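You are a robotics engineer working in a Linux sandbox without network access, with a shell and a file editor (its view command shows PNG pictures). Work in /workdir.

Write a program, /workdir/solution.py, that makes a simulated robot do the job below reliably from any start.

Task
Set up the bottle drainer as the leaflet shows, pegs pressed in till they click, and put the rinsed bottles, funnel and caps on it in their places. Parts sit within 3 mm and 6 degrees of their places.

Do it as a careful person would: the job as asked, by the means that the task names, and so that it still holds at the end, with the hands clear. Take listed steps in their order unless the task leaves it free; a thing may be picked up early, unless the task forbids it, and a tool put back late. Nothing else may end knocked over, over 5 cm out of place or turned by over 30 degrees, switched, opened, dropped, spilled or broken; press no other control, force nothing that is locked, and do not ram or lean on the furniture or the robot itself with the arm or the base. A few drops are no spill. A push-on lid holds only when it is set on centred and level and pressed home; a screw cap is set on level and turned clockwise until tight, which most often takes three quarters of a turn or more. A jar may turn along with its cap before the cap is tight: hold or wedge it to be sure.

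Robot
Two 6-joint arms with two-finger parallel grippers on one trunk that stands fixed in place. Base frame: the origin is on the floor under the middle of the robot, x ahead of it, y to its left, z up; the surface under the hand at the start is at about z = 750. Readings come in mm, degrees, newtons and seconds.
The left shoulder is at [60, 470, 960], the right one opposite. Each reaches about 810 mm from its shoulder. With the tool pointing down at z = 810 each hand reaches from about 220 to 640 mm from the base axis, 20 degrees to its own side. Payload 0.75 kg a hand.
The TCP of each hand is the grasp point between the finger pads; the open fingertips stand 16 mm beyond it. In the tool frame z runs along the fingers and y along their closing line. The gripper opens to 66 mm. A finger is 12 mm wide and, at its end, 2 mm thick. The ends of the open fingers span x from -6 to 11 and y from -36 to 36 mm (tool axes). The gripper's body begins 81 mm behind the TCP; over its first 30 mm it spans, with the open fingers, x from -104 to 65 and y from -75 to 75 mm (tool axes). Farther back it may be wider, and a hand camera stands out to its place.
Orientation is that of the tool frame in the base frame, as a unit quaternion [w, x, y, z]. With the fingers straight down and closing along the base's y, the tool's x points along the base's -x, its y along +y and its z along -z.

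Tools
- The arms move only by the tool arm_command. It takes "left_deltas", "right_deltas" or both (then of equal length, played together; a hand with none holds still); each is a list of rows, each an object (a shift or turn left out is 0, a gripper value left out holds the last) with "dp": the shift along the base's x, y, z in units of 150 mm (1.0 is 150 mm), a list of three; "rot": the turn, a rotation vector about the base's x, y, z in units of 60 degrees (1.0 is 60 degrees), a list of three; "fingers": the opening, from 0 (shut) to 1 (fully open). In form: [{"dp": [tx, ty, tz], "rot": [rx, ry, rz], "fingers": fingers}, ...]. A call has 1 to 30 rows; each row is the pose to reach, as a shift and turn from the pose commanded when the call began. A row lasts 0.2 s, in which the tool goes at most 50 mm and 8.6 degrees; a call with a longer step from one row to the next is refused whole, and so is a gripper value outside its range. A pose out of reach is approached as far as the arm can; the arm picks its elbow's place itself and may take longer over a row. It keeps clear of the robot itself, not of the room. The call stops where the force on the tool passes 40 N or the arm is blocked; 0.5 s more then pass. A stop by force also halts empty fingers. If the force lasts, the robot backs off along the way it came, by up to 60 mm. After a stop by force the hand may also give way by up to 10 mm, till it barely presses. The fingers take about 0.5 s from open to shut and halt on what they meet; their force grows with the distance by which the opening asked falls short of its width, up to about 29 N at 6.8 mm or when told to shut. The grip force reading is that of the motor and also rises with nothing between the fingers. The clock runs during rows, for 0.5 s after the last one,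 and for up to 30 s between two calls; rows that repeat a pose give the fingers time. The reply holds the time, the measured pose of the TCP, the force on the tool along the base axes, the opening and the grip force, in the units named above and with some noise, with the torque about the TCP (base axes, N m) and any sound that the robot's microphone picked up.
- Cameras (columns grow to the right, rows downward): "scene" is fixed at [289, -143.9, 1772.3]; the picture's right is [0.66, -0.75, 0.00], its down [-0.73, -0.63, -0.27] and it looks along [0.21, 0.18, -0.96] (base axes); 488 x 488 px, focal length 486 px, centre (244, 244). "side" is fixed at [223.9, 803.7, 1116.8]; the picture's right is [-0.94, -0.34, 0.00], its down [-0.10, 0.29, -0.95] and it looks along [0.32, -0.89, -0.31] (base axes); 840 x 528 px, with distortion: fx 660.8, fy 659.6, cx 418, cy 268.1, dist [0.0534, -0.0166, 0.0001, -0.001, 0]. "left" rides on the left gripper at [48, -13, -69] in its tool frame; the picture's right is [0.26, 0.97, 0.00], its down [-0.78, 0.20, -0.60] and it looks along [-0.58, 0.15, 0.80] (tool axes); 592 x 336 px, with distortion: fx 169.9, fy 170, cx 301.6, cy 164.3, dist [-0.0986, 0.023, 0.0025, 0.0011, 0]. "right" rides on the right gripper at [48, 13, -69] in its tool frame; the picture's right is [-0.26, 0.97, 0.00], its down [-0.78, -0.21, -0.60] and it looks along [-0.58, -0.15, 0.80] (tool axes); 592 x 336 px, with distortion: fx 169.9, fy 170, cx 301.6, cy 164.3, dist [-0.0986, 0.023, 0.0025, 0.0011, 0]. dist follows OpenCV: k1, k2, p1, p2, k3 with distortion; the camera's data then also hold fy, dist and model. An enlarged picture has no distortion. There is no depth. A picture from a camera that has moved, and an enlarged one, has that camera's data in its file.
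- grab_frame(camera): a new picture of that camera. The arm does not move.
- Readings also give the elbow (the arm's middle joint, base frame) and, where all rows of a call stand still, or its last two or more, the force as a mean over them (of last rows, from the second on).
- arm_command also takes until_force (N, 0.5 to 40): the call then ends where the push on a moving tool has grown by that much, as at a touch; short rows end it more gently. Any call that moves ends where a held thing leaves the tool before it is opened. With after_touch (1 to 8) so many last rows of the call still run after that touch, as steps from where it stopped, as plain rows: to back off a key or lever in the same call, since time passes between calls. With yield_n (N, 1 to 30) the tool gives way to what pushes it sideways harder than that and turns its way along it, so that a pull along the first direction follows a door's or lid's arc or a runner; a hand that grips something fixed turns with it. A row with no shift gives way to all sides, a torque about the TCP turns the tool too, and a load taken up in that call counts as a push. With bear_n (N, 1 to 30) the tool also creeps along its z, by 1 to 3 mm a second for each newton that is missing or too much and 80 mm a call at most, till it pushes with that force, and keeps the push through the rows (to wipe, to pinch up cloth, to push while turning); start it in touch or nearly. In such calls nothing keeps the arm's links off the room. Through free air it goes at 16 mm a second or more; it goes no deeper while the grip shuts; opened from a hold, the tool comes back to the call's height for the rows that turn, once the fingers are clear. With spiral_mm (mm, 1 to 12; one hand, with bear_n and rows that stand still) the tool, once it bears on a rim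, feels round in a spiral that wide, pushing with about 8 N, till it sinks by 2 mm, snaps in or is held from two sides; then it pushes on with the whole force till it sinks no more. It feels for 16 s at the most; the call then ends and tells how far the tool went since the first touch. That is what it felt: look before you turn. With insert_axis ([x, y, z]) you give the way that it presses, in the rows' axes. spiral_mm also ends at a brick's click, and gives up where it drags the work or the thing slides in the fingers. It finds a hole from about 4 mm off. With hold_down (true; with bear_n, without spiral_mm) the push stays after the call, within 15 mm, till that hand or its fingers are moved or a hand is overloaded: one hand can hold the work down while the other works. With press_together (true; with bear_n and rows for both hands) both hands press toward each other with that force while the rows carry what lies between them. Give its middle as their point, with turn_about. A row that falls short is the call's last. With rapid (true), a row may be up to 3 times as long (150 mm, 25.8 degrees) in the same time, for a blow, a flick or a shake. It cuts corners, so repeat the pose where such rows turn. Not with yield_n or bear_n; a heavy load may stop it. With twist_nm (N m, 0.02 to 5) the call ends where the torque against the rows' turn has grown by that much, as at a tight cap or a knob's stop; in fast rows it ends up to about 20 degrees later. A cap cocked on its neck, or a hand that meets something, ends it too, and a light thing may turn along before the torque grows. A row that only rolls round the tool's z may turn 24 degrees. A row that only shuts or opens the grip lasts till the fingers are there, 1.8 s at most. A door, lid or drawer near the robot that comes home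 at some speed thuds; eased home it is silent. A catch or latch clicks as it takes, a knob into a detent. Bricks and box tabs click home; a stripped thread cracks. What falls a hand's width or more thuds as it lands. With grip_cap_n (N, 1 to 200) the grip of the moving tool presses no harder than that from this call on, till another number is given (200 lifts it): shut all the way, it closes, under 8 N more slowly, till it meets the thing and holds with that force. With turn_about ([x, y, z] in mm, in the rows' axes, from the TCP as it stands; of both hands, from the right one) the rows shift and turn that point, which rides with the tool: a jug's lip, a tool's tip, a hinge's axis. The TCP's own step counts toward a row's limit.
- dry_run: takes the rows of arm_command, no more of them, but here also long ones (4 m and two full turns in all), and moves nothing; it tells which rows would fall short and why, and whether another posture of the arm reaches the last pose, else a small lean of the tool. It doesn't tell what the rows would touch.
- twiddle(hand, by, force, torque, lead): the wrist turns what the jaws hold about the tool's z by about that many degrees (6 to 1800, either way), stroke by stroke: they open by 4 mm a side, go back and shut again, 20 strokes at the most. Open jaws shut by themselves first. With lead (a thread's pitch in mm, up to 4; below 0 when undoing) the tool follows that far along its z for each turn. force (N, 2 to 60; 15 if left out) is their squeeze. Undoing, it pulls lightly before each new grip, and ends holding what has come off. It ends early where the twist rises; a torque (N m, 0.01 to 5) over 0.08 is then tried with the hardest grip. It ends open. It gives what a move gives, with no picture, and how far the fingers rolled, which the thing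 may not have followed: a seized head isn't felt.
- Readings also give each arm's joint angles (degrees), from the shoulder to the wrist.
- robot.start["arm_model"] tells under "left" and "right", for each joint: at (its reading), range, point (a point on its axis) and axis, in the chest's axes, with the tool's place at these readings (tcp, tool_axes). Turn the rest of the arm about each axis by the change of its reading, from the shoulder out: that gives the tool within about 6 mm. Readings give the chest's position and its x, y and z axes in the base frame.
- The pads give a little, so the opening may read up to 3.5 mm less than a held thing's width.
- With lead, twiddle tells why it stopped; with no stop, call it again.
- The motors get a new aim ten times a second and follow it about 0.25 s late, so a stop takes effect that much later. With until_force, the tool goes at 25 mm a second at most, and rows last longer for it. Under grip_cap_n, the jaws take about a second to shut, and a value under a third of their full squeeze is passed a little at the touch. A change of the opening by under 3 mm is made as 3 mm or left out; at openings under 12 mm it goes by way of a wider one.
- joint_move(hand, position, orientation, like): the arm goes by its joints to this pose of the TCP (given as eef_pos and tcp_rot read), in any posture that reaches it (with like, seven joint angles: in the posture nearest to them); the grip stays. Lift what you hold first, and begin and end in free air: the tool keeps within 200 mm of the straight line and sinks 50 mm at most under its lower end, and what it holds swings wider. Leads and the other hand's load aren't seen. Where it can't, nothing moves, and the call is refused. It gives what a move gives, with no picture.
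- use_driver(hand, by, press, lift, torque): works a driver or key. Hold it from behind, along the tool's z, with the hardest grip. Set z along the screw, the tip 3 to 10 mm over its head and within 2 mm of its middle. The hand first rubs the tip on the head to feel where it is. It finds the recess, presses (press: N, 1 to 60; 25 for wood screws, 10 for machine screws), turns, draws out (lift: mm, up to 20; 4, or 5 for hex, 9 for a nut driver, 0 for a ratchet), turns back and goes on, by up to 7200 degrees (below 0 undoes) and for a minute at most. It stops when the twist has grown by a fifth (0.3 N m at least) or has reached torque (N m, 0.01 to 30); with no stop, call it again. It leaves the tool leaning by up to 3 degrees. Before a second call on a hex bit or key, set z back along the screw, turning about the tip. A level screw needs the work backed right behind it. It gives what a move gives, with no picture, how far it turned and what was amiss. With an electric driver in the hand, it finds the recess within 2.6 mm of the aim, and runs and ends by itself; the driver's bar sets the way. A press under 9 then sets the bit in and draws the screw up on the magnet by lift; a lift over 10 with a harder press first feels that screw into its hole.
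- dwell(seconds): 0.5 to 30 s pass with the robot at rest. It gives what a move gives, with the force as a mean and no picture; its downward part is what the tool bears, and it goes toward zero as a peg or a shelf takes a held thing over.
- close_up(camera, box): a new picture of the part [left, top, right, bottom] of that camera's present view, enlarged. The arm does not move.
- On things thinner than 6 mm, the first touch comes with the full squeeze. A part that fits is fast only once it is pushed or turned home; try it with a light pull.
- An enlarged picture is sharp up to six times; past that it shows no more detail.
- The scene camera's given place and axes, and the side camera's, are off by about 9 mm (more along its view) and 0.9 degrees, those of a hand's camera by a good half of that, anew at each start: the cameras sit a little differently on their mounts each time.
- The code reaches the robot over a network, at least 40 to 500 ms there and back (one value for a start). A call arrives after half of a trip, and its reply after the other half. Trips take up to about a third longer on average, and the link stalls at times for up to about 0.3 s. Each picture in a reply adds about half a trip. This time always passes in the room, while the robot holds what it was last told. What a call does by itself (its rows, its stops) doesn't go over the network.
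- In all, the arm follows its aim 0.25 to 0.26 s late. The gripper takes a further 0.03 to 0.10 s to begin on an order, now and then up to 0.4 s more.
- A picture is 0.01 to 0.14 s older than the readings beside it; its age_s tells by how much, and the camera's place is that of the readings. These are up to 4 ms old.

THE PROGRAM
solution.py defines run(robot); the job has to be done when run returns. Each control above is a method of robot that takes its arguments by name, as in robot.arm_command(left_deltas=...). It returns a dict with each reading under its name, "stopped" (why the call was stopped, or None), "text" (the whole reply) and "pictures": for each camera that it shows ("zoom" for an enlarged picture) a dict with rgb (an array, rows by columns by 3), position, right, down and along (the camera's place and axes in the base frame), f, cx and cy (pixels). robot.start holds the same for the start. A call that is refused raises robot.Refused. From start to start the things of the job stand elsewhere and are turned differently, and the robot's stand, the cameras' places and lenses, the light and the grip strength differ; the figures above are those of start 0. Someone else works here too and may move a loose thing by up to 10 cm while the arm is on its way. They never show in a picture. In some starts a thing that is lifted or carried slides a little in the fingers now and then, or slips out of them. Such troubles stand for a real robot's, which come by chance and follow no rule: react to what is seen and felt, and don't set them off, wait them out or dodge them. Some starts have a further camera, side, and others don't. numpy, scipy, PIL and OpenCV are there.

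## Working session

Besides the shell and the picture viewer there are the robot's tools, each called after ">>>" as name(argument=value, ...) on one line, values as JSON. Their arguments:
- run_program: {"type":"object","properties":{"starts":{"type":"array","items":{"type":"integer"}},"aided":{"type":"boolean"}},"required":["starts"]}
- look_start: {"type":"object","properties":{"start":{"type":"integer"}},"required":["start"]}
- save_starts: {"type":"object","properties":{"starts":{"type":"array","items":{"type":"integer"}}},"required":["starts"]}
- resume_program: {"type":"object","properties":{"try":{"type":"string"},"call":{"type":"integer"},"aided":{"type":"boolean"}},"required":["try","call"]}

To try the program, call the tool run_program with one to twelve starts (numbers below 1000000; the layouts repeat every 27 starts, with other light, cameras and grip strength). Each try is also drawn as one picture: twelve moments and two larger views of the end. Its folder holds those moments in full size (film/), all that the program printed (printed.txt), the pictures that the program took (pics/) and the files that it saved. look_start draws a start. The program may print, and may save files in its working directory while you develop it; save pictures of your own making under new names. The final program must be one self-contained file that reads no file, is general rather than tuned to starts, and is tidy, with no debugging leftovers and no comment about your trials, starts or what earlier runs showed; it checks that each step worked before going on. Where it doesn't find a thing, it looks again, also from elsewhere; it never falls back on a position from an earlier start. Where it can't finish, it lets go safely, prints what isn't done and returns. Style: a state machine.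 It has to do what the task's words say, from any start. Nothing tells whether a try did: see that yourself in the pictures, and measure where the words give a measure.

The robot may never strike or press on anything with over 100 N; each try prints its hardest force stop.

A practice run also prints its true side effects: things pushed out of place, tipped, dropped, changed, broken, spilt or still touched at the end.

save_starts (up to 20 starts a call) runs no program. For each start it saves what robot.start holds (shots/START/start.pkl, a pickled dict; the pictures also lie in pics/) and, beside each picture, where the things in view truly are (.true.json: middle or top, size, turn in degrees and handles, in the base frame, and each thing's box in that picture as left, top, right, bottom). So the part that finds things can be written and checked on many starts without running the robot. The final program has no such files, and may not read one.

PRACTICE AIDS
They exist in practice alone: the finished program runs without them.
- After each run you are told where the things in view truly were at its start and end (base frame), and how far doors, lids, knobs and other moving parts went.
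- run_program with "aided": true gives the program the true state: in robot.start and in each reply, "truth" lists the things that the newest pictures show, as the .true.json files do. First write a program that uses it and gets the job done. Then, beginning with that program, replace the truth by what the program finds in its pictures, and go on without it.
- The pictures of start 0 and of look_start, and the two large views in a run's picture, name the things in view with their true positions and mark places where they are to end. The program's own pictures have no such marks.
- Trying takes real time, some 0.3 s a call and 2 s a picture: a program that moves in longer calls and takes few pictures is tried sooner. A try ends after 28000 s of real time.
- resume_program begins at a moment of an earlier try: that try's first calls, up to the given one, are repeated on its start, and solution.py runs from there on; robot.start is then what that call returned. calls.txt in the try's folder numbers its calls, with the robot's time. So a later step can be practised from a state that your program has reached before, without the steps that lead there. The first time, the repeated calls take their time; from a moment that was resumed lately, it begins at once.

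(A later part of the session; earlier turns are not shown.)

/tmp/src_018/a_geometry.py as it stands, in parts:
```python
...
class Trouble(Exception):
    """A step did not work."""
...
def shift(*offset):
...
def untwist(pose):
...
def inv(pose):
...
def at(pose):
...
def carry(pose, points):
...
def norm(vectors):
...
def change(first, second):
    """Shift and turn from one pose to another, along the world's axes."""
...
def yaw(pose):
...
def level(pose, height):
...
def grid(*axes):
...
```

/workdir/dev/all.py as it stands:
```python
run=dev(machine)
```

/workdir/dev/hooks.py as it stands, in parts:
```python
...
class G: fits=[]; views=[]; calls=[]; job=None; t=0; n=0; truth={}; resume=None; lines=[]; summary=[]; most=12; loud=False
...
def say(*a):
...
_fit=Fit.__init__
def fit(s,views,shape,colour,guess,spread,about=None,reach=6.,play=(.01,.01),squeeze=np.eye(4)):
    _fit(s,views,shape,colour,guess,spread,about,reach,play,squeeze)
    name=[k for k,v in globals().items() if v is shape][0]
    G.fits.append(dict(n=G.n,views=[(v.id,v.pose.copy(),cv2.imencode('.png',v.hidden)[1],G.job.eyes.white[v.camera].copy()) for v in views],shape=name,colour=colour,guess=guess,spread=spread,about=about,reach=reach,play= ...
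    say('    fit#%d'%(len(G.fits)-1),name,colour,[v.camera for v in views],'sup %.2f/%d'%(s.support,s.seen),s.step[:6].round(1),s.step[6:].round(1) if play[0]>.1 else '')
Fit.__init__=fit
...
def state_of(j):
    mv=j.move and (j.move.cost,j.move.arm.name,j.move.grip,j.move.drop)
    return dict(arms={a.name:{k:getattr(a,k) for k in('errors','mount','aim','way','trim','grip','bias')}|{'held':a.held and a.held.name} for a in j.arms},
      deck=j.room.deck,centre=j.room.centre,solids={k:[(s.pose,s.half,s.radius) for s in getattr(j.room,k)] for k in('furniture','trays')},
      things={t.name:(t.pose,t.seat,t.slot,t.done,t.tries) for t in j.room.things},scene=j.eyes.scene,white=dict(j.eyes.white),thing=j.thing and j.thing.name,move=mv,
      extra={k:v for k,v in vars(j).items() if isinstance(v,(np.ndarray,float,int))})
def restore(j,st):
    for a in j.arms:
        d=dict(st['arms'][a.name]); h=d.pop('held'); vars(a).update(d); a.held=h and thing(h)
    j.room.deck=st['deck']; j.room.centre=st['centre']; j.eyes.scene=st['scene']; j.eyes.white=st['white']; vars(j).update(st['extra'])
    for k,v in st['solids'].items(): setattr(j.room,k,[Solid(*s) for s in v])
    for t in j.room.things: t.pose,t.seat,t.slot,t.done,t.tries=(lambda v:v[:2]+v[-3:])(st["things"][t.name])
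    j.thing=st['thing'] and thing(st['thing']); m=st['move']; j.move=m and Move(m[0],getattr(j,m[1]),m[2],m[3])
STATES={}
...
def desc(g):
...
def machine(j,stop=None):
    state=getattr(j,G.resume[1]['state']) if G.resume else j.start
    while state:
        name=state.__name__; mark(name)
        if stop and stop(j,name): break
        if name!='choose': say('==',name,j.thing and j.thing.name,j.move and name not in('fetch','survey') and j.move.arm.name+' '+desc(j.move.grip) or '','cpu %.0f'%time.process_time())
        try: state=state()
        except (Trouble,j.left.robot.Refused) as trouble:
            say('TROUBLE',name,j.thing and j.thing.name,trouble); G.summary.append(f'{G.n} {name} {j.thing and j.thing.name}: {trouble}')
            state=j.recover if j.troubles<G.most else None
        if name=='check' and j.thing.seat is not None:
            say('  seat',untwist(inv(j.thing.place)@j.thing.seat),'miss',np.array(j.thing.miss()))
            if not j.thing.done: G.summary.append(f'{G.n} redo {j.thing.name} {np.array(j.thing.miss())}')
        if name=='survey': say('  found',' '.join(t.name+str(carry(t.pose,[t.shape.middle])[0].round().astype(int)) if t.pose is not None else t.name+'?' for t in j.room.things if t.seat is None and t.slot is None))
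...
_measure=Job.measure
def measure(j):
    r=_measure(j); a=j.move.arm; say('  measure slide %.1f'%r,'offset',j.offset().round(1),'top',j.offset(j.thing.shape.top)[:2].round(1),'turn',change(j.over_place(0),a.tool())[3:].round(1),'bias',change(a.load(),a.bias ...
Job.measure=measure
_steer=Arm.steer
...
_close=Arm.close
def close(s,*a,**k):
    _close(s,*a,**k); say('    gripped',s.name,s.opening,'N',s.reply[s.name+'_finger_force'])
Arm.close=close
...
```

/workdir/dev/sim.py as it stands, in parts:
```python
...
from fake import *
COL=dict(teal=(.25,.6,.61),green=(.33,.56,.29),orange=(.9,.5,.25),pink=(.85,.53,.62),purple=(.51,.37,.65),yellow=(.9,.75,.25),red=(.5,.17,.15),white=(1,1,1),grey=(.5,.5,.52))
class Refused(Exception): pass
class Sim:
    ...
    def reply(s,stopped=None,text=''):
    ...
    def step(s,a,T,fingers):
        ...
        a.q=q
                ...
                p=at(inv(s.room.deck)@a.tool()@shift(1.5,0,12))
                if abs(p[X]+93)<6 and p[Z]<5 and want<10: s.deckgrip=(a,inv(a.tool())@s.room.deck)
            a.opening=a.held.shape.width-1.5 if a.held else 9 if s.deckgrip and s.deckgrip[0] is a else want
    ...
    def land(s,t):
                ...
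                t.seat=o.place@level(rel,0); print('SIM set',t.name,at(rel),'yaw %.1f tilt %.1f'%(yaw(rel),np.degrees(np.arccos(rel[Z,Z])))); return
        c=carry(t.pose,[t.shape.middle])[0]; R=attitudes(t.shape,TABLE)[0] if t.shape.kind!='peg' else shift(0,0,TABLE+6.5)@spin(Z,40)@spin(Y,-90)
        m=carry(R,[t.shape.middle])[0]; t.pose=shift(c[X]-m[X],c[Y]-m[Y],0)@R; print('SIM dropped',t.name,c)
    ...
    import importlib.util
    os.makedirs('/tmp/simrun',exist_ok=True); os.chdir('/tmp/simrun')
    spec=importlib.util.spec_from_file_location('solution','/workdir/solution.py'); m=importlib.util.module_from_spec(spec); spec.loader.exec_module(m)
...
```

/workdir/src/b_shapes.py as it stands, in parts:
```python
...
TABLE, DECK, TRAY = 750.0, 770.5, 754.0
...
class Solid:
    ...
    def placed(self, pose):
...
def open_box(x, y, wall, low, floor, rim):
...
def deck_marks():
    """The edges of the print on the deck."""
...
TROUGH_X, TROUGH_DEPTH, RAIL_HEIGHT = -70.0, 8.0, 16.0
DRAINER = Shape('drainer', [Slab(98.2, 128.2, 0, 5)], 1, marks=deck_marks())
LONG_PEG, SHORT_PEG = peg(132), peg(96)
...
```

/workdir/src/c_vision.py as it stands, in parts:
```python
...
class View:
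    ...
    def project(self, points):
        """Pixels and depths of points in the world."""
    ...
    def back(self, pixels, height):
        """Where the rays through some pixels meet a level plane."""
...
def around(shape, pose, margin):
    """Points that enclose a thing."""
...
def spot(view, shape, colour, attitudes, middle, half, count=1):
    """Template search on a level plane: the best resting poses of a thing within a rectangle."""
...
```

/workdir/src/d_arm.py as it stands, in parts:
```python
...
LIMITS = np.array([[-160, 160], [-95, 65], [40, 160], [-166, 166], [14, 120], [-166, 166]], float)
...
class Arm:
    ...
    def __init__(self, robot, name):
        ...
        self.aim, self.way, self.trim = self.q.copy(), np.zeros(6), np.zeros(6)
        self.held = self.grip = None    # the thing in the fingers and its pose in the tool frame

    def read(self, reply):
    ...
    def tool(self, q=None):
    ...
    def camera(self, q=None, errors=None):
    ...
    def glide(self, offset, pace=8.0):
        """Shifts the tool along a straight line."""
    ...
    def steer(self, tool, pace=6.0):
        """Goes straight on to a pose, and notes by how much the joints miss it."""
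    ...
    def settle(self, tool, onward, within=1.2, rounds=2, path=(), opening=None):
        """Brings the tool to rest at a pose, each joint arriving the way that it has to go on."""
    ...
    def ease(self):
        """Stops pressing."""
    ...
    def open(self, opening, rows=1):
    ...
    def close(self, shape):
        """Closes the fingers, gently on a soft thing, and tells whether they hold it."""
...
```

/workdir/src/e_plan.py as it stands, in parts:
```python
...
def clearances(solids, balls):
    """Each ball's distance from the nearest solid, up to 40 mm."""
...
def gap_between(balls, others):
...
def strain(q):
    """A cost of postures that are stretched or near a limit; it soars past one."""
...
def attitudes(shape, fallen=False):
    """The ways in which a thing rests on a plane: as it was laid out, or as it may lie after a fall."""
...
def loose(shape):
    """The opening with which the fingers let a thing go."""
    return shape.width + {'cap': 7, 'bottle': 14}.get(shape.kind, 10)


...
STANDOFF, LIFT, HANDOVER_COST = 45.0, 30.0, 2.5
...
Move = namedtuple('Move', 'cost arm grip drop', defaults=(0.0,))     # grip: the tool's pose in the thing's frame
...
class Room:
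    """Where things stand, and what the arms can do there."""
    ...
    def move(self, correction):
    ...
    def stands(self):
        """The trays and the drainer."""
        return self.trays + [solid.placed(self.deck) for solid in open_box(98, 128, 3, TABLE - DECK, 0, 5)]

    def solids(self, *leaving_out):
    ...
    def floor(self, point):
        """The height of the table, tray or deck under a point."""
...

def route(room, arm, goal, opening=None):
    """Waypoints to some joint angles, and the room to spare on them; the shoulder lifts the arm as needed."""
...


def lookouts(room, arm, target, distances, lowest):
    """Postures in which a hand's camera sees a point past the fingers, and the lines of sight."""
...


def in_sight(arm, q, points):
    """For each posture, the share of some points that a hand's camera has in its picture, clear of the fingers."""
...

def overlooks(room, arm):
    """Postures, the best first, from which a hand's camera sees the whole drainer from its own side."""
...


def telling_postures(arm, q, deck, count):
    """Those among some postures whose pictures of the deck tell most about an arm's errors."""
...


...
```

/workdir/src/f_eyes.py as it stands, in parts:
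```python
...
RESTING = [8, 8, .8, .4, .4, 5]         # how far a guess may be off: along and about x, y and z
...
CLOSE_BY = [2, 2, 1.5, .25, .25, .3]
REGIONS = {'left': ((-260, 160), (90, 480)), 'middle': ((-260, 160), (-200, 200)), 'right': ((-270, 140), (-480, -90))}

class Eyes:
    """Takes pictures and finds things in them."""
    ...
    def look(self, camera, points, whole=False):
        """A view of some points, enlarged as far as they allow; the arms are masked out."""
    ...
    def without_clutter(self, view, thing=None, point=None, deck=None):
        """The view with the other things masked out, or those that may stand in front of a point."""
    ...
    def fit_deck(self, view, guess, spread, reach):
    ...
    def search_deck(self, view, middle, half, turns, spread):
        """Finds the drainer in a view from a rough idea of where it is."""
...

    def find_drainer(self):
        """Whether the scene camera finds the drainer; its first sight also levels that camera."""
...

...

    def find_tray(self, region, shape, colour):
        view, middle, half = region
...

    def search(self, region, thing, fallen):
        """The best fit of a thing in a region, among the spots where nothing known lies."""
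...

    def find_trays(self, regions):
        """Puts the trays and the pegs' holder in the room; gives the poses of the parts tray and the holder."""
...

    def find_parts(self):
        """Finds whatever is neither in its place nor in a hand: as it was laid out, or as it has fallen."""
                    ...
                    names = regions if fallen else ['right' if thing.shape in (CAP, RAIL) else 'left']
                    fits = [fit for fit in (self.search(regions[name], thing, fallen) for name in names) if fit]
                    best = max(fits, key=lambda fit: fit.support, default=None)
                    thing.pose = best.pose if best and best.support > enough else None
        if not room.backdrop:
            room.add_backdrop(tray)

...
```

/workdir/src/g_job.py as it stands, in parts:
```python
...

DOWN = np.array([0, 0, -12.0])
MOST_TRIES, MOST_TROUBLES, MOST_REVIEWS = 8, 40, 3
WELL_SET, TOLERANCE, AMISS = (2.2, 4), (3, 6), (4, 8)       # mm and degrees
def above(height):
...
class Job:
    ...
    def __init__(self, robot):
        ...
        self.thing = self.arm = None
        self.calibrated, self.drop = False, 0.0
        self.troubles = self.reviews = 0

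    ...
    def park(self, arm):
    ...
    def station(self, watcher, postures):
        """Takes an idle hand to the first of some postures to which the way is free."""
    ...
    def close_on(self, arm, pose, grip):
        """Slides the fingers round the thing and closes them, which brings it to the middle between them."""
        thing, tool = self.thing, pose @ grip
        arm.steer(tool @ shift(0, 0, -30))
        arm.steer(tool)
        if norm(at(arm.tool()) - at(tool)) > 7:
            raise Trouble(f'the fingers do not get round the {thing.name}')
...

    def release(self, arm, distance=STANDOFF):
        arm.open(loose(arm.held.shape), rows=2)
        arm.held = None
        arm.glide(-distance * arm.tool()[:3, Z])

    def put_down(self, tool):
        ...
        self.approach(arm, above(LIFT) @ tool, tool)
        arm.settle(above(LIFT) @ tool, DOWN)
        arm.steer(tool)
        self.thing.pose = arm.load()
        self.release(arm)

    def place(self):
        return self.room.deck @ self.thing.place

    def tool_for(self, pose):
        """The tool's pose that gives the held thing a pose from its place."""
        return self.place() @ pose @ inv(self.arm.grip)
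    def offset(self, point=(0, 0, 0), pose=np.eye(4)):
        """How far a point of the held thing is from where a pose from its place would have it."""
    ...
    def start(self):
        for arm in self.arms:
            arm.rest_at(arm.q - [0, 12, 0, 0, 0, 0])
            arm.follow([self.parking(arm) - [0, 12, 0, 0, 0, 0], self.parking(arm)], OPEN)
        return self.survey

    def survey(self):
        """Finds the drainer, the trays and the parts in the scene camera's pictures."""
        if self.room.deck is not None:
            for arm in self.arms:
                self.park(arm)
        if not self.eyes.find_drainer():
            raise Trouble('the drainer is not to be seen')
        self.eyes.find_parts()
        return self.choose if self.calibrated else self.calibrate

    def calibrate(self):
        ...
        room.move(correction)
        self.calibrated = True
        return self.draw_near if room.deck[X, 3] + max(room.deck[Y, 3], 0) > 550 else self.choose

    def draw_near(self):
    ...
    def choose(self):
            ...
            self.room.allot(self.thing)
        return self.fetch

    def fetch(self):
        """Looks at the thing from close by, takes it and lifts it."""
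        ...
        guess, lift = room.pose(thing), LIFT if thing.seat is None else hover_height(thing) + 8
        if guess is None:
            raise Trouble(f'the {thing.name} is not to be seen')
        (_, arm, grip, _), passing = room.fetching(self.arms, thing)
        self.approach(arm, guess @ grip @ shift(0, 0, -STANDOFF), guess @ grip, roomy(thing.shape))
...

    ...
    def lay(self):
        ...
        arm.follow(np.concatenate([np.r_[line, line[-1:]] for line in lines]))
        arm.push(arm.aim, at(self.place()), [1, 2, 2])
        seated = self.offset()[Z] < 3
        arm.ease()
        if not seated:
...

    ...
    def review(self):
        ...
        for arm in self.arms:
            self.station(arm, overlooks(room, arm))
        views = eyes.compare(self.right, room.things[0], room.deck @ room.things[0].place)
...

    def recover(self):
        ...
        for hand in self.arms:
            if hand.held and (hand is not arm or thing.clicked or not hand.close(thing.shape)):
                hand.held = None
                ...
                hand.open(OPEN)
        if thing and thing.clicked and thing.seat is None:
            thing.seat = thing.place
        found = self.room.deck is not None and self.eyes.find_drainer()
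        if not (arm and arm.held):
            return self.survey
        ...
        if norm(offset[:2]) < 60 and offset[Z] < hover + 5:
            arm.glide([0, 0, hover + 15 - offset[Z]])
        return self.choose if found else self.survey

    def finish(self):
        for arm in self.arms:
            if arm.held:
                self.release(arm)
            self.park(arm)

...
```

```bash
cd /workdir; grep -h -A8 "== draw_near" runs/018_start*/trace.txt | grep gripped; python - <<'EOF'
p='/workdir/src/g_job.py'; s=open(p).read()
def rep(a,b):
    global s
    assert s.count(a)==1,(s.count(a),a)
    s=s.replace(a,b)
rep('''        thing, tool = self.thing, pose @ grip
        arm.steer(tool @ shift(0, 0, -30))
''','''        thing, tool = self.thing, pose @ grip
        arm.engaged = thing.shape
        arm.steer(tool @ shift(0, 0, -30))
''')
rep('''        arm.open(loose(arm.held.shape), rows=2)
        arm.held = None
''','''        """Opens the fingers and draws them back from what they are round."""
        arm.open(max(arm.opening, loose(arm.engaged)), rows=2)
        arm.held = arm.engaged = None
''')
rep('''        if self.room.deck is not None:
            for arm in self.arms:
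                self.park(arm)
        if not self.eyes.find_drainer():
            raise Trouble('the drainer is not to be seen')
        self.eyes.find_parts()
''','''        for arm in self.arms:
            self.park(arm)
        if not self.eyes.find_drainer('scene'):
            arm = self.left if self.right.held else self.right
            self.station(arm, overlooks(self.room, arm, WORKPLACE[0], STRAIGHT_DOWN))
            if not self.eyes.find_drainer(arm.name):
                raise Trouble('the drainer is not to be seen')
            self.park(arm)
        self.eyes.find_parts()
''')
rep('''        arm.settle(above(LIFT) @ tool, DOWN)
        arm.steer(tool)
        arm.close(DRAINER)
        arm.glide(-44 * room.deck[:3, X], pace=4)
        arm.ease()
        arm.open(26)
        arm.glide([0, 0, LIFT])
        return self.survey
''','''        arm.settle(above(LIFT) @ tool, DOWN)
        arm.engaged = DRAINER
        arm.steer(tool)
        if not arm.close(DRAINER):
            raise Trouble('the fingers did not close on the wall of the drainer')
        arm.glide(-44 * room.deck[:3, X], pace=4)
        arm.ease()
        self.release(arm)
        return self.survey
''')
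rep('''        return self.fetch

    def fetch(self):''','''        return self.seek if self.room.pose(self.thing) is None else self.fetch

    def seek(self):
        """Looks with the hands' cameras for a thing that the scene camera has not shown."""
        thing, eyes = self.thing, self.eyes
        for arm, name in ((self.right, 'right'), (self.right, 'middle'), (self.left, 'left'), (self.left, 'middle')):
            self.station(arm, overlooks(self.room, arm, eyes.bounds(name).mean(1), STRAIGHT_DOWN))
            region = eyes.region(name, arm.name)
            thing.pose = eyes.search([region], thing, False, .7)
            thing.pose = eyes.search([region], thing, True, .7) if thing.pose is None else thing.pose
            if thing.pose is not None:
                return self.fetch
        raise Trouble(f'the {thing.name} is not to be seen')

    def fetch(self):''')
rep('''        if guess is None:
            raise Trouble(f'the {thing.name} is not to be seen')
''','')
rep('''[1, 2, 2])
        seated = self.offset()[Z] < 3
''','''[1, 2, 3, 3])
        seated = self.offset()[Z] < 3.5
''')
rep("self.station(arm, overlooks(room, arm))","self.station(arm, overlooks(room, arm, at(room.deck), [.55, -.5 * arm.side, -.67]))")
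rep(s[s.index("            if hand.held and (hand is not arm"):s.index("        if thing and thing.clicked and")],'''            if hand.engaged and not (hand is arm and hand.held and not thing.clicked and hand.close(thing.shape)):
                self.release(hand)
''')
rep('''        found = self.room.deck is not None and self.eyes.find_drainer()
''','''        found = self.room.deck is not None and self.eyes.find_drainer('scene')
''')
rep("hover + 15 - offset[Z]","hover + 12 - offset[Z]")
rep('''            if arm.held:
                self.release(arm)
''','''            if arm.engaged:
                self.release(arm)
''')
rep("DOWN = np.array([0, 0, -12.0])\n","STRAIGHT_DOWN = np.array([0, 0, -1.0])\n")
s=s.replace("tool, DOWN)","tool, 12 * STRAIGHT_DOWN)")
open(p,'w').write(s)

p='/workdir/src/d_arm.py'; s=open(p).read()
rep('''        self.held = self.grip = None    # the thing in the fingers and its pose in the tool frame
''','''        self.engaged = None             # the shape that the fingers are round
        self.held = self.grip = None    # the thing in the fingers and its pose in the tool frame
''')
open(p,'w').write(s)

p='/workdir/src/b_shapes.py'; s=open(p).read()
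rep("1, marks=deck_marks())","1, 6, deck_marks())")
open(p,'w').write(s)

p='/workdir/src/e_plan.py'; s=open(p).read()
rep(s[s.index("def overlooks("):s.index("def telling_postures(")],'''def overlooks(room, arm, spot, slant):
    """Postures, the best first, from which a hand's camera sees all round a spot of the table, at some slant."""
    target = np.r_[spot[:2], DECK + 40]
    q, sight = lookouts(room, arm, target, (280, 340, 400), 30)
    corners = target + grid([-100, 0, 100], [-130, 0, 130], [-40, 90])
    return q[np.argsort(strain(q) + 6 * norm(sight - slant) ** 2 - 8 * in_sight(arm, q, corners))]


''')
rep('''        return self.trays + [solid.placed(self.deck) for solid in open_box(98, 128, 3, TABLE - DECK, 0, 5)]
''','''        drainer = [] if self.deck is None else open_box(98, 128, 3, TABLE - DECK, 0, 5)
        return self.trays + [solid.placed(self.deck) for solid in drainer]
''')
rep("{'cap': 7, 'bottle': 14}","{'cap': 7, 'bottle': 14, 'drainer': 20}")
open(p,'w').write(s)

p='/workdir/src/f_eyes.py'; s=open(p).read()
rep(s[s.index("    def find_drainer("):s.index("    def find_tray(")],'''    def find_drainer(self, camera):
        """Whether a camera finds the drainer; the scene camera's first sight of it also levels that camera."""
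        room, first = self.room, self.room.deck is None
        middle, half = WORKPLACE if first else (room.centre - [45, 0], (75, 130))
        view = self.look(camera, grid([240, 740], [-340, 250], [TABLE]))
        tilted = first or camera != 'scene'
        free = np.array([1, 1, tilted, tilted, tilted, 1]) + .03
        turns = np.arange(-24, 25, 4) + (0 if first else yaw(room.deck))
        fit = self.search_deck(view, middle, half, turns, free * [15, 15, 12, 1, 1, 4])
        fit = self.fit_deck(self.look(camera, around(DRAINER, fit.pose, 15)), fit.pose, free * [5, 5, 9, 1, 1, 2], 4)
        if fit.support < .75 or fit.seen < 80:
            return False
        room.deck = level(fit.pose, DECK)
        if first:
            room.centre = at(room.deck)[:2]
            self.scene = room.deck @ inv(fit.pose) @ self.scene if camera == 'scene' else self.scene
        return True

    def bounds(self, name):
        return np.array(REGIONS[name], float) + self.room.centre[:, None]

    def region(self, name, camera='scene'):
        """A view of a part of the table, with its middle and half size."""
        limits = self.bounds(name)
        return self.look(camera, grid(*limits, [TABLE, TABLE + 60])), limits.mean(1), np.ptp(limits, axis=1) / 2 - 20

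''')
rep(s[s.index("    def search(self"):s.index("    def find_trays(")],'''    def search(self, regions, thing, fallen, enough):
        """The pose of a thing in some regions, on a spot where nothing known lies; None if it is not there."""
        shape, fits = thing.shape, []
        for view, middle, half in regions:
            rests = shift(0, 0, TRAY) @ attitudes(shape, fallen)
            hits = spot(self.without_clutter(view), shape, thing.colour, rests, middle, half, 3)
            for score, pose in hits[:12 if fallen else 6]:
                centre = carry(pose, [shape.middle])
                seen = view.back(view.project(centre)[0], centre[0, Z] + self.room.floor(centre[0]) - TRAY)
                if score > .15:
                    fits.append(self.fit([view], thing, shift((seen - centre)[0]) @ pose, RESTING, reach=5))
        fits = [fit for fit in fits if fit.seen > 40 and fit.support > enough]
        return max(fits, key=lambda fit: fit.support).pose if fits else None

''')
rep('''                    fits = [fit for fit in (self.search(regions[name], thing, fallen) for name in names) if fit]
                    best = max(fits, key=lambda fit: fit.support, default=None)
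                    thing.pose = best.pose if best and best.support > enough else None
''','''                    thing.pose = self.search([regions[name] for name in names], thing, fallen, enough)
''')
rep("REGIONS = {","WORKPLACE = (480, -50), (190, 200)      # the middle and half size of where the drainer may stand\nREGIONS = {")
open(p,'w').write(s)

p='/workdir/dev/hooks.py'; s=open(p).read()
rep("def fit(s,views,shape,colour,guess,spread,about=None,reach=6.,play=(.01,.01),squeeze=np.eye(4)):\n    _fit(s,views,shape,colour,guess,spread,about,reach,play,squeeze)","def fit(s,views,shape,colour,guess,spread,about=None,reach=6.,squeeze=np.eye(4),floor=0.):\n    _fit(s,views,shape,colour,guess,spread,about,reach,squeeze,floor)")
rep("reach=reach,play=play,squeeze=squeeze,far=s.far,","reach=reach,floor=floor,doubts=[v.doubt for v in views],squeeze=squeeze,far=s.last,")
rep("s.step[:6].round(1),s.step[6:].round(1) if play[0]>.1 else '')","change(guess@shift(shape.middle),s.pose@shift(shape.middle)).round(1))")
rep("    mv=j.move and (j.move.cost,j.move.arm.name,j.move.grip,j.move.drop)\n","")
rep("'grip','bias')}|{'held':a.held and a.held.name}","'grip')}|{'held':a.held and a.held.name,'engaged':a.engaged is not None}")
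rep("for k in('furniture','trays')}","for k in('backdrop','trays')}")
rep("(t.pose,t.seat,t.slot,t.done,t.tries) for","(t.pose,t.seat,t.slot,t.done,t.tries,t.clicked) for")
rep("move=mv,","arm=j.arm and j.arm.name,")
rep("a.held=h and thing(h)","a.held=h and thing(h); a.engaged=thing(st['thing']).shape if a.engaged else None")
rep('t.pose,t.seat,t.slot,t.done,t.tries=(lambda v:v[:2]+v[-3:])(st["things"][t.name])','t.pose,t.seat,t.slot,t.done,t.tries,t.clicked=st["things"][t.name]')
rep("m=st['move']; j.move=m and Move(m[0],getattr(j,m[1]),m[2],m[3])","j.arm=st['arm'] and getattr(j,st['arm'])")
rep("j.move and name not in('fetch','survey') and j.move.arm.name+' '+desc(j.move.grip) or ''","j.arm and j.arm.held and j.arm.name+' '+desc(inv(j.arm.grip)) or ''")
rep("if not j.thing.done: G.summary.append","if not j.thing.done or state==j.straighten: G.summary.append")
rep(s[s.index("    r=_measure(j)"):s.index("Job.measure=measure")],"    r=_measure(j); a=j.arm; say('  measure slide %.1f'%r,'offset',j.offset().round(1),'top',j.offset([0,0,j.thing.shape.top])[:2].round(1),'turn',change(j.tool_for(np.eye(4)),a.tool())[3:].round(1)); return r\n")
rep("    _close(s,*a,**k); say('    gripped',s.name,s.opening,'N',s.reply[s.name+'_finger_force'])","    r=_close(s,*a,**k); say('    gripped',s.name,s.opening,'N',s.reply[s.name+'_finger_force']); return r")
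s+='''_fetching=Room.fetching
def fetching(s,*a):
    m,p=_fetching(s,*a); say('    plan cost %.1f'%m.cost,m.arm.name,desc(m.grip),'passing' if p else ''); return m,p
Room.fetching=fetching
_seated=Eyes.fit_seated
def seated(s,views,t):
    f=_seated(s,views,t); say('    seated',t.name,'sup %.2f/%d'%(f.support,f.seen),untwist(inv(s.room.deck@t.place)@f.pose).round(1)); return f
Eyes.fit_seated=seated
'''
open(p,'w').write(s)
p='/workdir/dev/sim.py'; s=open(p).read()
rep("white=(1,1,1),","white=(1,1,1),pale=(1,1,1),")
rep("R=attitudes(t.shape,TABLE)[0] if","R=shift(0,0,TABLE)@attitudes(t.shape)[0] if")
open(p,'w').write(s)
EOF
cd dev; export OMP_NUM_THREADS=1 OPENBLAS_NUM_THREADS=1; python build.py hooks.py all.py; (python sim.py 13 > /tmp/s13.txt 2>&1 &) ; sleep 1; sed 's#/tmp/simrun#/tmp/simrun2#g' sim.py > sim2.py; python sim2.py 19 2>&1 | tail -70 | cut -c1-220; tail -5 /tmp/s13.txt | cut -c1-600
```

```text
[41 97]     gripped right 10.0 N 29.0
[43 107]     gripped right 10.1 N 28.0
[39 76]     gripped right 10.1 N 29.1
1985 lines
SIM COLLISION right 39 -4.4 609.4 [505.17 -46.57 782.63]
SIM COLLISION right 39 -4.4 609.4 [505.18 -46.57 782.63]
SIM COLLISION right 41 -4.4 609.4 [505.18 -46.57 782.63]
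SIM COLLISION right 41 -4.4 609.4 [505.18 -46.57 782.63]
SIM grasp left long peg [  0.89  -1.   117.06]
SIM grasp left long peg [ 0.67  0.5  49.92]
SIM click left long peg [0.61 0.57 0.01]
SIM set left long peg [0.61 0.57 0.01] yaw -74.9 tilt 0.1
SIM grasp middle long peg [ 0.82 -1.73 48.15]
SIM click middle long peg [ 0.77 -0.4   0.01]
SIM set middle long peg [ 0.77 -0.4   0.01] yaw 75.0 tilt 0.1
SIM grasp right long peg [ 1.06 -0.92 48.58]
SIM click right long peg [ 0.47 -0.28  0.01]
SIM set right long peg [ 0.47 -0.28  0.01] yaw 60.0 tilt 0.1
SIM grasp cap rail [-2.08  0.05 25.87]
SIM set cap rail [0.98 1.35 2.63] yaw -0.1 tilt 0.6
SIM grasp left short peg [ 0.67 -1.43 48.65]
SIM click left short peg [0.73 0.02 0.01]
SIM set left short peg [0.73 0.02 0.01] yaw 90.0 tilt 0.2
SIM grasp middle short peg [ 0.59 -1.27 48.44]
SIM click middle short peg [-0.11  0.26  0.01]
SIM set middle short peg [-0.11  0.26  0.01] yaw 75.1 tilt 0.2
SIM grasp right short peg [ 0.81 -0.72 48.69]
SIM click right short peg [-0.15  0.26  0.01]
SIM set right short peg [-0.15  0.26  0.01] yaw 135.0 tilt 0.1
SIM grasp funnel [-0.84 -0.22 59.55]
SIM dropped funnel [455.68   1.94 782.38]
SIM grasp funnel [ 0.06 -0.09 59.1 ]
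SIM set funnel [-0.05  0.04 50.1 ] yaw -76.0 tilt 0.2
SIM grasp green bottle [-1.02 -0.04 47.57]
SIM grasp green bottle [  0.34   0.03 106.28]
SIM set green bottle [ 0.18 -0.14  4.26] yaw 1.0 tilt 0.1
SIM grasp purple bottle [-0.84 -0.06 36.76]
SIM grasp purple bottle [-0.09  0.56 69.54]
SIM set purple bottle [-0.06 -0.72  3.66] yaw 0.9 tilt 0.1
SIM grasp orange bottle [-0.4   0.   70.82]
SIM set orange bottle [ 0.33 -0.08  4.45] yaw 178.8 tilt 0.1
SIM grasp yellow bottle [-0.44 -0.15 36.36]
SIM grasp yellow bottle [ 0.32  0.44 69.95]
SIM set yellow bottle [-0.39 -0.36  3.78] yaw 1.1 tilt 0.1
SIM grasp cap 1 [ 0.58 -1.22 13.34]
SIM set cap 1 [0.43 0.34 3.7 ] yaw -78.0 tilt 0.3
SIM grasp cap 2 [-1.62  0.05 13.01]
SIM set cap 2 [-0.05 -0.03  3.02] yaw 49.1 tilt 0.1
SIM grasp cap 3 [-1.29 -1.22 13.28]
SIM set cap 3 [ 0.   -0.06  2.98] yaw -48.0 tilt 0.8
SIM grasp cap 4 [-0.05 -0.89 13.62]
SIM set cap 4 [ 0.23 -0.38  2.99] yaw -78.0 tilt 0.4
SIM grasp cap 5 [-0.52  0.54 13.78]
SIM set cap 5 [-0.31 -0.04  3.16] yaw 102.0 tilt 0.3
SUMMARY done 17/18; 42 draw_near None: the fingers did not close on the wall of the drainer | 319 fetch pink bottle: no hand can bring the pink bottle to its place | 328 fetch pink bottle: no hand can bring the pink bott
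SIM end: time 963 calls 629 cpu 113; unplaced ['pink bottle']
SIM set cap 4 [0.03 0.05 3.03] yaw 120.4 tilt 1.3
SIM grasp cap 5 [ 0.44  0.43 13.97]
SIM set cap 5 [-0.45  0.17  2.95] yaw 150.5 tilt 0.7
SUMMARY done 18/18; 142 redo cap rail [2.23 0.34] | 165 redo cap rail [2.24 0.22] | 188 redo cap rail [2.24 0.1 ]
SIM end: time 977 calls 629 cpu 100; unplaced []
```

```bash
cd /workdir; python - <<'EOF'
def rep(a,b):
    global s
    assert s.count(a)==1,(s.count(a),a)
    s=s.replace(a,b)
p='/workdir/src/g_job.py'; s=open(p).read()
rep("        self.calibrated, self.drop = False, 0.0\n","        self.calibrated, self.too_far, self.drop = False, False, 0.0\n")
rep('''        return self.choose if self.calibrated else self.calibrate
''','''        if not self.calibrated:
            return self.calibrate
        return self.draw_near if self.too_far and self.troubles < 3 else self.choose
''')
rep('''        self.calibrated = True
        return self.draw_near if room.deck[X, 3] + max(room.deck[Y, 3], 0) > 550 else self.choose
''','''        self.calibrated, self.too_far = True, room.deck[X, 3] + max(room.deck[Y, 3], 0) > 550
        return self.draw_near if self.too_far else self.choose
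''')
rep('''        arm.glide(-44 * room.deck[:3, X], pace=4)
''','''        self.too_far = False
        arm.glide(-44 * room.deck[:3, X], pace=4)
''')
open(p,'w').write(s)
p='/workdir/src/b_shapes.py'; s=open(p).read()
rep("1, 6, deck_marks())","1, 11, deck_marks())")
open(p,'w').write(s)
p='/workdir/src/e_plan.py'; s=open(p).read()
rep("'drainer': 20}","'drainer': 15}")
open(p,'w').write(s)
EOF
cd dev; export OMP_NUM_THREADS=1 OPENBLAS_NUM_THREADS=1; python build.py hooks.py all.py; (python sim.py 2 > /tmp/s13.txt 2>&1 &) ; python sim2.py 19 2>&1 | grep -v "SIM set\|SIM grasp\|SIM click" | cut -c1-420; sleep 5;  grep -v "SIM set\|SIM grasp\|SIM click" /tmp/s13.txt | cut -c1-900; tail -32 /tmp/simrun2/trace.txt | cut -c1-150
```

```text
1988 lines
SIM COLLISION right 39 -4.4 609.4 [505.17 -46.57 782.63]
SIM COLLISION right 39 -4.4 609.4 [505.18 -46.57 782.63]
SIM COLLISION right 43 -1.8 595.3 [462.11 -46.69 785.14]
SIM COLLISION right 43 -1.8 595.3 [462.11 -46.69 785.14]
SIM dropped funnel [413.33 -17.71 781.96]
SIM dropped green bottle [554.56 206.08 771.88]
SIM COLLISION left 298 -9.6 151.1 [558.15 194.59 777.19]
SIM COLLISION left 298 -9.6 151.1 [558.15 194.59 777.19]
SIM COLLISION left 299 -7.3 150.3 [558.39 196.72 786.5 ]
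SIM COLLISION left 299 -5.6 150.8 [558.3  199.58 793.44]
SIM COLLISION left 299 -2.9 151.5 [558.19 202.33 800.42]
SUMMARY done 18/18; 285 hand_over green bottle: there is no free way for the right arm | 289 hand_over green bottle: there is no free way for the right arm | 293 hand_over green bottle: there is no free way for the right arm
SIM end: time 1040 calls 635 cpu 101; unplaced []
SUMMARY done 10/18; 326 align purple bottle: the drainer is not where it was | 336 survey purple bottle: the drainer is not to be seen | 345 survey purple bottle: the drainer is not to be seen | 354 survey purple bottle: the drainer is not to be seen | 363 survey purple bottle: the drainer is not to be seen | 372 survey purple bottle: the drainer is not to be seen | 381 survey purple bottle: the drainer is not to be seen | 390 survey purple bottle: the drainer is not to be seen | 399 survey purple bottle: the drainer is not to be seen | 408 survey purple bottle: the drainer is not to be seen | 417 survey purple bottle: the drainer is not to be seen | 426 survey purple bottle: the drainer is not to be seen | 435 survey purple bottle: the drainer is not to be seen
SIM end: time 734 calls 433 cpu 71; unplaced ['purple bottle', 'orange bottle', 'yellow bottle', 'cap 1', 'cap 2', 'cap 3', 'cap 4', 'cap 5']
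[635 1033]     fit#838 CAP pale ['scene', 'left', 'right'] sup 0.70/300 [ 5.9  5.7  0.1  0.2 -0.   0. ]
[635 1033]     fit#839 CAP pale ['scene', 'left', 'right'] sup 0.70/300 [ 6.  -5.8 -0.1  0.2 -0.   0. ]
[635 1033]     fit#840 CAP pale ['scene', 'left', 'right'] sup 0.70/300 [-5.7  0.1 -0.2  0.2  0.   0. ]
[635 1033]     fit#841 CAP pale ['scene', 'left', 'right'] sup 0.70/300 [-5.8  5.8 -0.1  0.2  0.   0. ]
[635 1033]     fit#842 CAP pale ['scene', 'left', 'right'] sup 0.70/301 [-5.7 -5.7 -0.3  0.2  0.   0. ]
[635 1033]     fit#843 CAP pale ['scene', 'left', 'right'] sup 0.70/300 [ 0.1  0.  -0.1  0.2  0.   0. ]
[635 1033]     seated cap 3 sup 0.70/300 [-0.1  0.3 -0.1  0.2 -0.2  0. ]
[635 1033]     fit#844 CAP pale ['scene', 'left', 'right'] sup 0.70/298 [ 0.  -0.   0.   0.3 -0.2  0. ]
[635 1033]     fit#845 CAP pale ['scene', 'left', 'right'] sup 0.70/298 [ 0.  -0.   0.   0.3 -0.2  0. ]
[635 1033]     fit#846 CAP pale ['scene', 'left', 'right'] sup 0.70/298 [-0.   5.8  0.1  0.3 -0.2  0. ]
[635 1033]     fit#847 CAP pale ['scene', 'left', 'right'] sup 0.70/298 [ 0.1 -5.8 -0.   0.3 -0.2  0. ]
[635 1033]     fit#848 CAP pale ['scene', 'left', 'right'] sup 0.70/298 [ 5.8 -0.   0.1  0.3 -0.2  0. ]
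[635 1033]     fit#849 CAP pale ['scene', 'left', 'right'] sup 0.70/298 [ 5.8  5.7  0.2  0.3 -0.2  0. ]
[635 1033]     fit#850 CAP pale ['scene', 'left', 'right'] sup 0.70/298 [ 5.9 -5.8  0.   0.3 -0.2  0. ]
[635 1033]     fit#851 CAP pale ['scene', 'left', 'right'] sup 0.70/298 [-5.8  0.  -0.   0.3 -0.1  0. ]
[635 1033]     fit#852 CAP pale ['scene', 'left', 'right'] sup 0.70/298 [-5.8  5.8  0.   0.3 -0.1  0. ]
[635 1033]     fit#853 CAP pale ['scene', 'left', 'right'] sup 0.69/298 [-5.8 -5.7 -0.1  0.3 -0.1  0. ]
[635 1033]     fit#854 CAP pale ['scene', 'left', 'right'] sup 0.70/298 [ 0.  -0.   0.1  0.4 -0.2  0. ]
[635 1033]     seated cap 4 sup 0.70/298 [ 0.5 -0.3  0.1  0.1 -0.7 -0. ]
[635 1033]     fit#855 CAP pale ['scene', 'left', 'right'] sup 0.74/301 [ 0.   0.1  0.2 -0.  -0.1 -0. ]
[635 1033]     fit#856 CAP pale ['scene', 'left', 'right'] sup 0.74/301 [ 0.   0.1  0.2 -0.  -0.1 -0. ]
[635 1033]     fit#857 CAP pale ['scene', 'left', 'right'] sup 0.74/301 [-0.   5.9  0.3 -0.  -0.1  0. ]
[635 1033]     fit#858 CAP pale ['scene', 'left', 'right'] sup 0.74/301 [ 0.1 -5.7  0.1 -0.1 -0.  -0. ]
[635 1033]     fit#859 CAP pale ['scene', 'left', 'right'] sup 0.74/301 [ 5.8  0.   0.3 -0.  -0.1  0. ]
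[635 1033]     fit#860 CAP pale ['scene', 'left', 'right'] sup 0.74/301 [ 5.8  5.8  0.4  0.1 -0.1  0. ]
[635 1033]     fit#861 CAP pale ['scene', 'left', 'right'] sup 0.74/300 [ 5.9 -5.7  0.2 -0.  -0.1 -0. ]
[635 1033]     fit#862 CAP pale ['scene', 'left', 'right'] sup 0.74/301 [-5.8  0.1  0.1 -0.  -0.  -0. ]
[635 1033]     fit#863 CAP pale ['scene', 'left', 'right'] sup 0.75/301 [-5.8  5.9  0.1 -0.  -0.  -0. ]
[635 1033]     fit#864 CAP pale ['scene', 'left', 'right'] sup 0.74/300 [-5.8 -5.7 -0.  -0.1 -0.  -0. ]
[635 1033]     fit#865 CAP pale ['scene', 'left', 'right'] sup 0.74/301 [ 0.   0.1  0.2 -0.  -0.1  0. ]
[635 1033]     seated cap 5 sup 0.74/301 [-0.2  0.5  0.2 -0.2 -0.4  0.1]
[635 1033] == finish None  cpu 100
```

```bash
cd /workdir/dev; export OMP_NUM_THREADS=1 OPENBLAS_NUM_THREADS=1; grep -n -B14 -m1 "TROUBLE" /tmp/simrun/trace.txt | cut -c1-170; grep -A14 -m1 "TROUBLE" /tmp/simrun/trace.txt | cut -c1-170
```

```text
517-[307 529]     steer left err [-0.34  0.16 -0.21  0.02  0.07 -0.01]
518-[308 530]     gripped left 38.5 N 0
519-[309 532] == hand_over purple bottle left h36 tilt90 head-175 roll180 cpu 52
520-[312 545]     settle right 2 err [ 0.07  0.15 -0.81 -0.06 -0.04  0.01] q [  98.   33.  102. -114.   86.  116.]
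521-[313 547]     steer right err [ 0.12  0.23 -0.37 -0.08 -0.02  0.02]
522-[315 547]     fit#296 SMALL_BOTTLE purple ['left', 'right'] sup 1.00/220 [-0.3 -0.3 -0.2  0.1  0.3 -0.2]
523-[316 550]     steer right err [ 0.13  0.02 -0.29 -0.04 -0.02 -0.04]
524-[317 552]     steer right err [-0.07  0.02  0.05  0.02  0.01  0.02]
525-[318 553]     gripped right 38.5 N 0
526-[320 557] == align purple bottle right h71 tilt65 head5 roll0 cpu 53
527-[322 564]     settle right 1 err [-0.08  0.01 -1.5  -0.09  0.06 -0.  ] q [ 74.  41.  68. -71.  65.  97.]
528-[326 567]     fit#297 DRAINER white ['scene'] sup 0.13/233 [-0.3 -0.5  0.1  0.  -0.  -1.5]
529-[326 567]     fit#298 DRAINER white ['left'] sup 0.07/199 [-0.   3.9 -1.4  0.1 -0.  -0. ]
530-[326 567]     fit#299 DRAINER white ['right'] sup 0.00/0 [ 0. -0.  0.  0.  0. -0.]
531:[326 567] TROUBLE align purple bottle the drainer is not where it was
[326 567] TROUBLE align purple bottle the drainer is not where it was
[326 567] == recover purple bottle right h71 tilt65 head5 roll0 cpu 54
[327 569]     gripped right 38.5 N 0
[328 569]     fit#300 DRAINER white ['scene'] sup 0.12/318 [  3.4 -11.7  -0.    0.    0.   -2.4]
[328 569]     fit#301 DRAINER white ['scene'] sup 0.08/314 [  1.7 -10.4   0.   -0.   -0.   -4.4]
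[328 569]     fit#302 DRAINER white ['scene'] sup 0.30/304 [ 1.8 10.6  0.1 -0.   0.  -1.8]
[328 569]     fit#303 DRAINER white ['scene'] sup 0.19/290 [12.  -0.5  0.  -0.   0.  -2. ]
[329 569]     fit#304 DRAINER white ['scene'] sup 0.32/253 [-0.1  0.6 -0.  -0.  -0.  -0.1]
[329 569] == survey purple bottle right h71 tilt65 head5 roll0 cpu 54
[332 579]     fit#305 DRAINER white ['scene'] sup 0.11/321 [  3.2 -11.7  -0.    0.   -0.   -2.1]
[332 579]     fit#306 DRAINER white ['scene'] sup 0.10/290 [ 2.  -7.6  0.   0.   0.  -2.7]
[332 579]     fit#307 DRAINER white ['scene'] sup 0.28/325 [ 1.8 10.5  0.1 -0.   0.  -1.9]
[332 579]     fit#308 DRAINER white ['scene'] sup 0.19/285 [12.  -0.5  0.  -0.   0.  -2. ]
[333 579]     fit#309 DRAINER white ['scene'] sup 0.29/282 [-0.   1.2  0.   0.   0.  -0.1]
[335 585]     fit#310 DRAINER white ['left'] sup 0.17/227 [ -2.8 -10.9 -24.1   0.1   0.2   2.4]
```

```bash
cd /workdir/dev; export OMP_NUM_THREADS=1 OPENBLAS_NUM_THREADS=1; sed -n 495,517p /tmp/simrun/trace.txt | cut -c1-150; python logv.py /tmp/simrun F297 F298 F304; grep -n "SIM" /tmp/s13.txt | tail -8
```

```text
[293 509]     steer left err [ 0.4   0.32 -0.38 -0.03  0.04  0.05]
[293 509] == set_down pink bottle left h107 tilt75 head5 roll180 cpu 50
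[294 511]     steer left err [-0.01  0.4   0.05  0.04  0.02 -0.01]
[294 511]     creep 0 [-0.   0.4  0. ] -> [-0.   0.4  0.   0.   0.  -0. ]
[297 511]     fit#287 DRAINER white ['scene'] sup 1.00/222 [ 0.1 -0.1  0.   0.   0.   0. ]
[297 511]     fit#288 DRAINER white ['right'] sup 1.00/139 [-0.2 -0.4  0.2 -0.   0.   0. ]
[297 511]     fit#289 DRAINER white ['left'] sup 1.00/50 [ 0.4  0.2  0.3  0.  -0.  -0. ]
[297 511]     fit#290 BIG_BOTTLE pink ['scene', 'right', 'left'] sup 0.99/320 [ 0.4  0.  -0.1  0.  -0.  -0.1]
[297 511]   measure slide 0.5 offset [0.4 0.6 3.9] top [0.4 0.4] turn [ 0.1  0.  -0.1]
[297 511] == let_go pink bottle left h107 tilt75 head5 roll180 cpu 51
[299 515] == check pink bottle  cpu 51
[302 515]     fit#291 DRAINER white ['scene'] sup 1.00/235 [-0.1 -0.1  0.   0.  -0.  -0. ]
[302 515]     fit#292 DRAINER white ['right'] sup 1.00/150 [ 0.  -0.3  0.4 -0.  -0.  -0. ]
[302 515]     fit#293 DRAINER white ['left'] sup 0.99/110 [ 0.7  0.5  0.2  0.  -0.   0. ]
[302 515]     fit#294 BIG_BOTTLE pink ['scene', 'right', 'left'] sup 0.99/439 [-0.4 -0.2 -0.5  0.  -0.1 -0.1]
[302 515]     seated pink bottle sup 0.99/439 [ 0.1  0.4 -0.5  0.  -0.1 -0.2]
[302 515]   seat [ 0.08  0.43 -0.47  0.04 -0.1  -0.18] miss [0.65 0.21]
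[302 515] == fetch purple bottle  cpu 51
[302 515]     plan cost 3.1 left h36 tilt90 head-175 roll180 passing
[304 525]     settle left 2 err [-0.36  0.06 -0.56  0.07  0.06 -0.08] q [-37.  10. 130.  -3.  36. -37.]
[305 525]     fit#295 SMALL_BOTTLE purple ['left'] sup 1.00/174 [-0.4  0.5 -0.1  0.   0.1 -0.1]
[306 527]     steer left err [-0.07  0.03 -0.17  0.01  0.02  0.02]
[307 529]     steer left err [-0.34  0.16 -0.21  0.02  0.07 -0.01]
207 views 480 fits
22:SIM set funnel [0.14 0.16 3.89] yaw 93.2 tilt 0.0
23:SIM grasp green bottle [-0.92  0.01 94.8 ]
24:SIM set green bottle [0.06 0.38 3.93] yaw 180.0 tilt 0.1
25:SIM grasp pink bottle [ -0.84  -0.08 106.95]
26:SIM set pink bottle [0.22 0.61 4.21] yaw -179.7 tilt 0.2
27:SIM grasp purple bottle [-0.6  -0.09 36.27]
28:SIM grasp purple bottle [ 0.98  0.24 70.47]
30:SIM end: time 734 calls 433 cpu 71; unplaced ['purple bottle', 'orange bottle', 'yellow bottle', 'cap 1', 'cap 2', 'cap 3', 'cap 4', 'cap 5']
```

View /workdir/v/log.png

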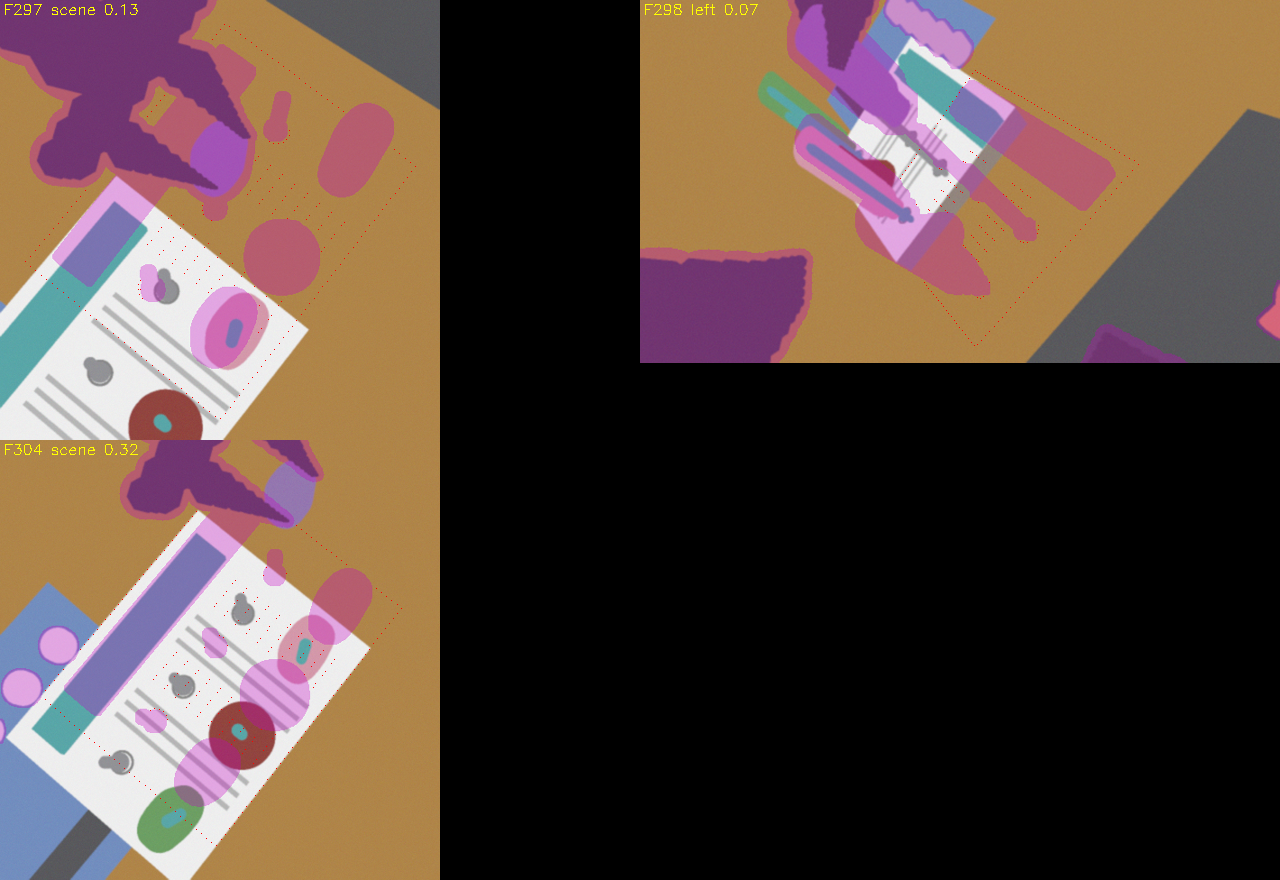

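```bash
cd /workdir; python - <<'EOF'
def rep(a,b):
    global s
    assert s.count(a)==1,(s.count(a),a)
    s=s.replace(a,b)
p='/workdir/src/e_plan.py'; s=open(p).read()
rep(s[s.index("def route("):s.index("def lookouts(")],'''def detours(start, goal):
    """Lists of waypoints between two postures, the plainest first: none, lifts of the shoulder, ways round."""
    up, chance = -np.eye(6)[1], np.random.default_rng(0)
    lifts = grid([0, 4, 8, 13, 19, 27], [0, 4, 8, 13, 19, 27])
    for first, last in lifts[np.argsort(lifts.sum(1) + lifts.max(1) / 2)]:
        yield [q + lift * up for q, lift in ((start, first), (goal, last)) if lift]
    for _ in range(120):
        via = start + chance.random(6).round() * (goal - start) + chance.normal([0, -15, 0, 0, 0, 0], [12, 12, 15, 9, 9, 0])
        yield [start + 8 * up] * chance.integers(2) + [np.clip(via, *LIMITS.T)]


def route(room, arm, goal, opening=None):
    """Waypoints to some joint angles, and the room to spare on them."""
    solids, others, best = room.solids(arm.held), arm.partner.balls(), None
    for count, waypoints in enumerate(detours(arm.q, goal)):
        corners = [arm.q] + waypoints + [goal]
        q = np.concatenate([np.linspace(a, b, 2 + int(np.abs(b - a).max() / 2)) for a, b in zip(corners, corners[1:])])
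        balls = arm.balls(q, max(arm.opening, opening or 0))
        gaps = clearances(solids, balls).min(-1)
        gaps[::3] = np.minimum(gaps[::3], gap_between(balls[::3, ::3], others[::3]) - 10)
        gone = np.r_[0, np.cumsum(norm(np.diff(at(arm.tool(q)), axis=0)))]
        needed = np.minimum(25, np.minimum(gaps[0] - 3 + .2 * gone, gaps[-1] - 3 + .2 * (gone[-1] - gone)))
        spare = (gaps - needed).min() - 50 * (gaps.min() < min(gaps[0], 0) - 3)
        if best is None or spare > best[1]:
            best = [q for q in waypoints for _ in range(2)], spare
        if spare >= 0 or count == 35 and (best[1] > -8 or not arm.partner.held and best[1] < -45):
            break
    return best


''')
open(p,'w').write(s)
p='/workdir/dev/sim.py'; s=open(p).read()
rep("abs(p[X]+93)<6 and","abs(p[X]+93)<6 and abs(p[Y])<100 and")
open(p,'w').write(s)
EOF
cd dev; sed 's#/tmp/simrun#/tmp/simrun2#g' sim.py > sim2.py; export OMP_NUM_THREADS=1 OPENBLAS_NUM_THREADS=1; python build.py hooks.py all.py; (python sim.py 2 > /tmp/s13.txt 2>&1 &) ; python sim2.py 19 2>&1 | grep -v "SIM set\|SIM grasp\|SIM click" | cut -c1-420; sleep 15;  grep -v "SIM set\|SIM grasp\|SIM click" /tmp/s13.txt | cut -c1-900
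```

```text
1997 lines
SIM COLLISION right 39 -4.4 609.4 [505.17 -46.57 782.63]
SIM COLLISION right 39 -4.4 609.4 [505.18 -46.57 782.63]
SIM COLLISION right 43 -1.8 595.3 [462.11 -46.69 785.14]
SIM COLLISION right 43 -1.8 595.3 [462.11 -46.69 785.14]
SIM dropped funnel [413.82 -17.68 782.3 ]
SUMMARY done 18/18; 
SIM end: time 995 calls 601 cpu 104; unplaced []
SUMMARY done 18/18; 
SIM end: time 900 calls 551 cpu 109; unplaced []
```

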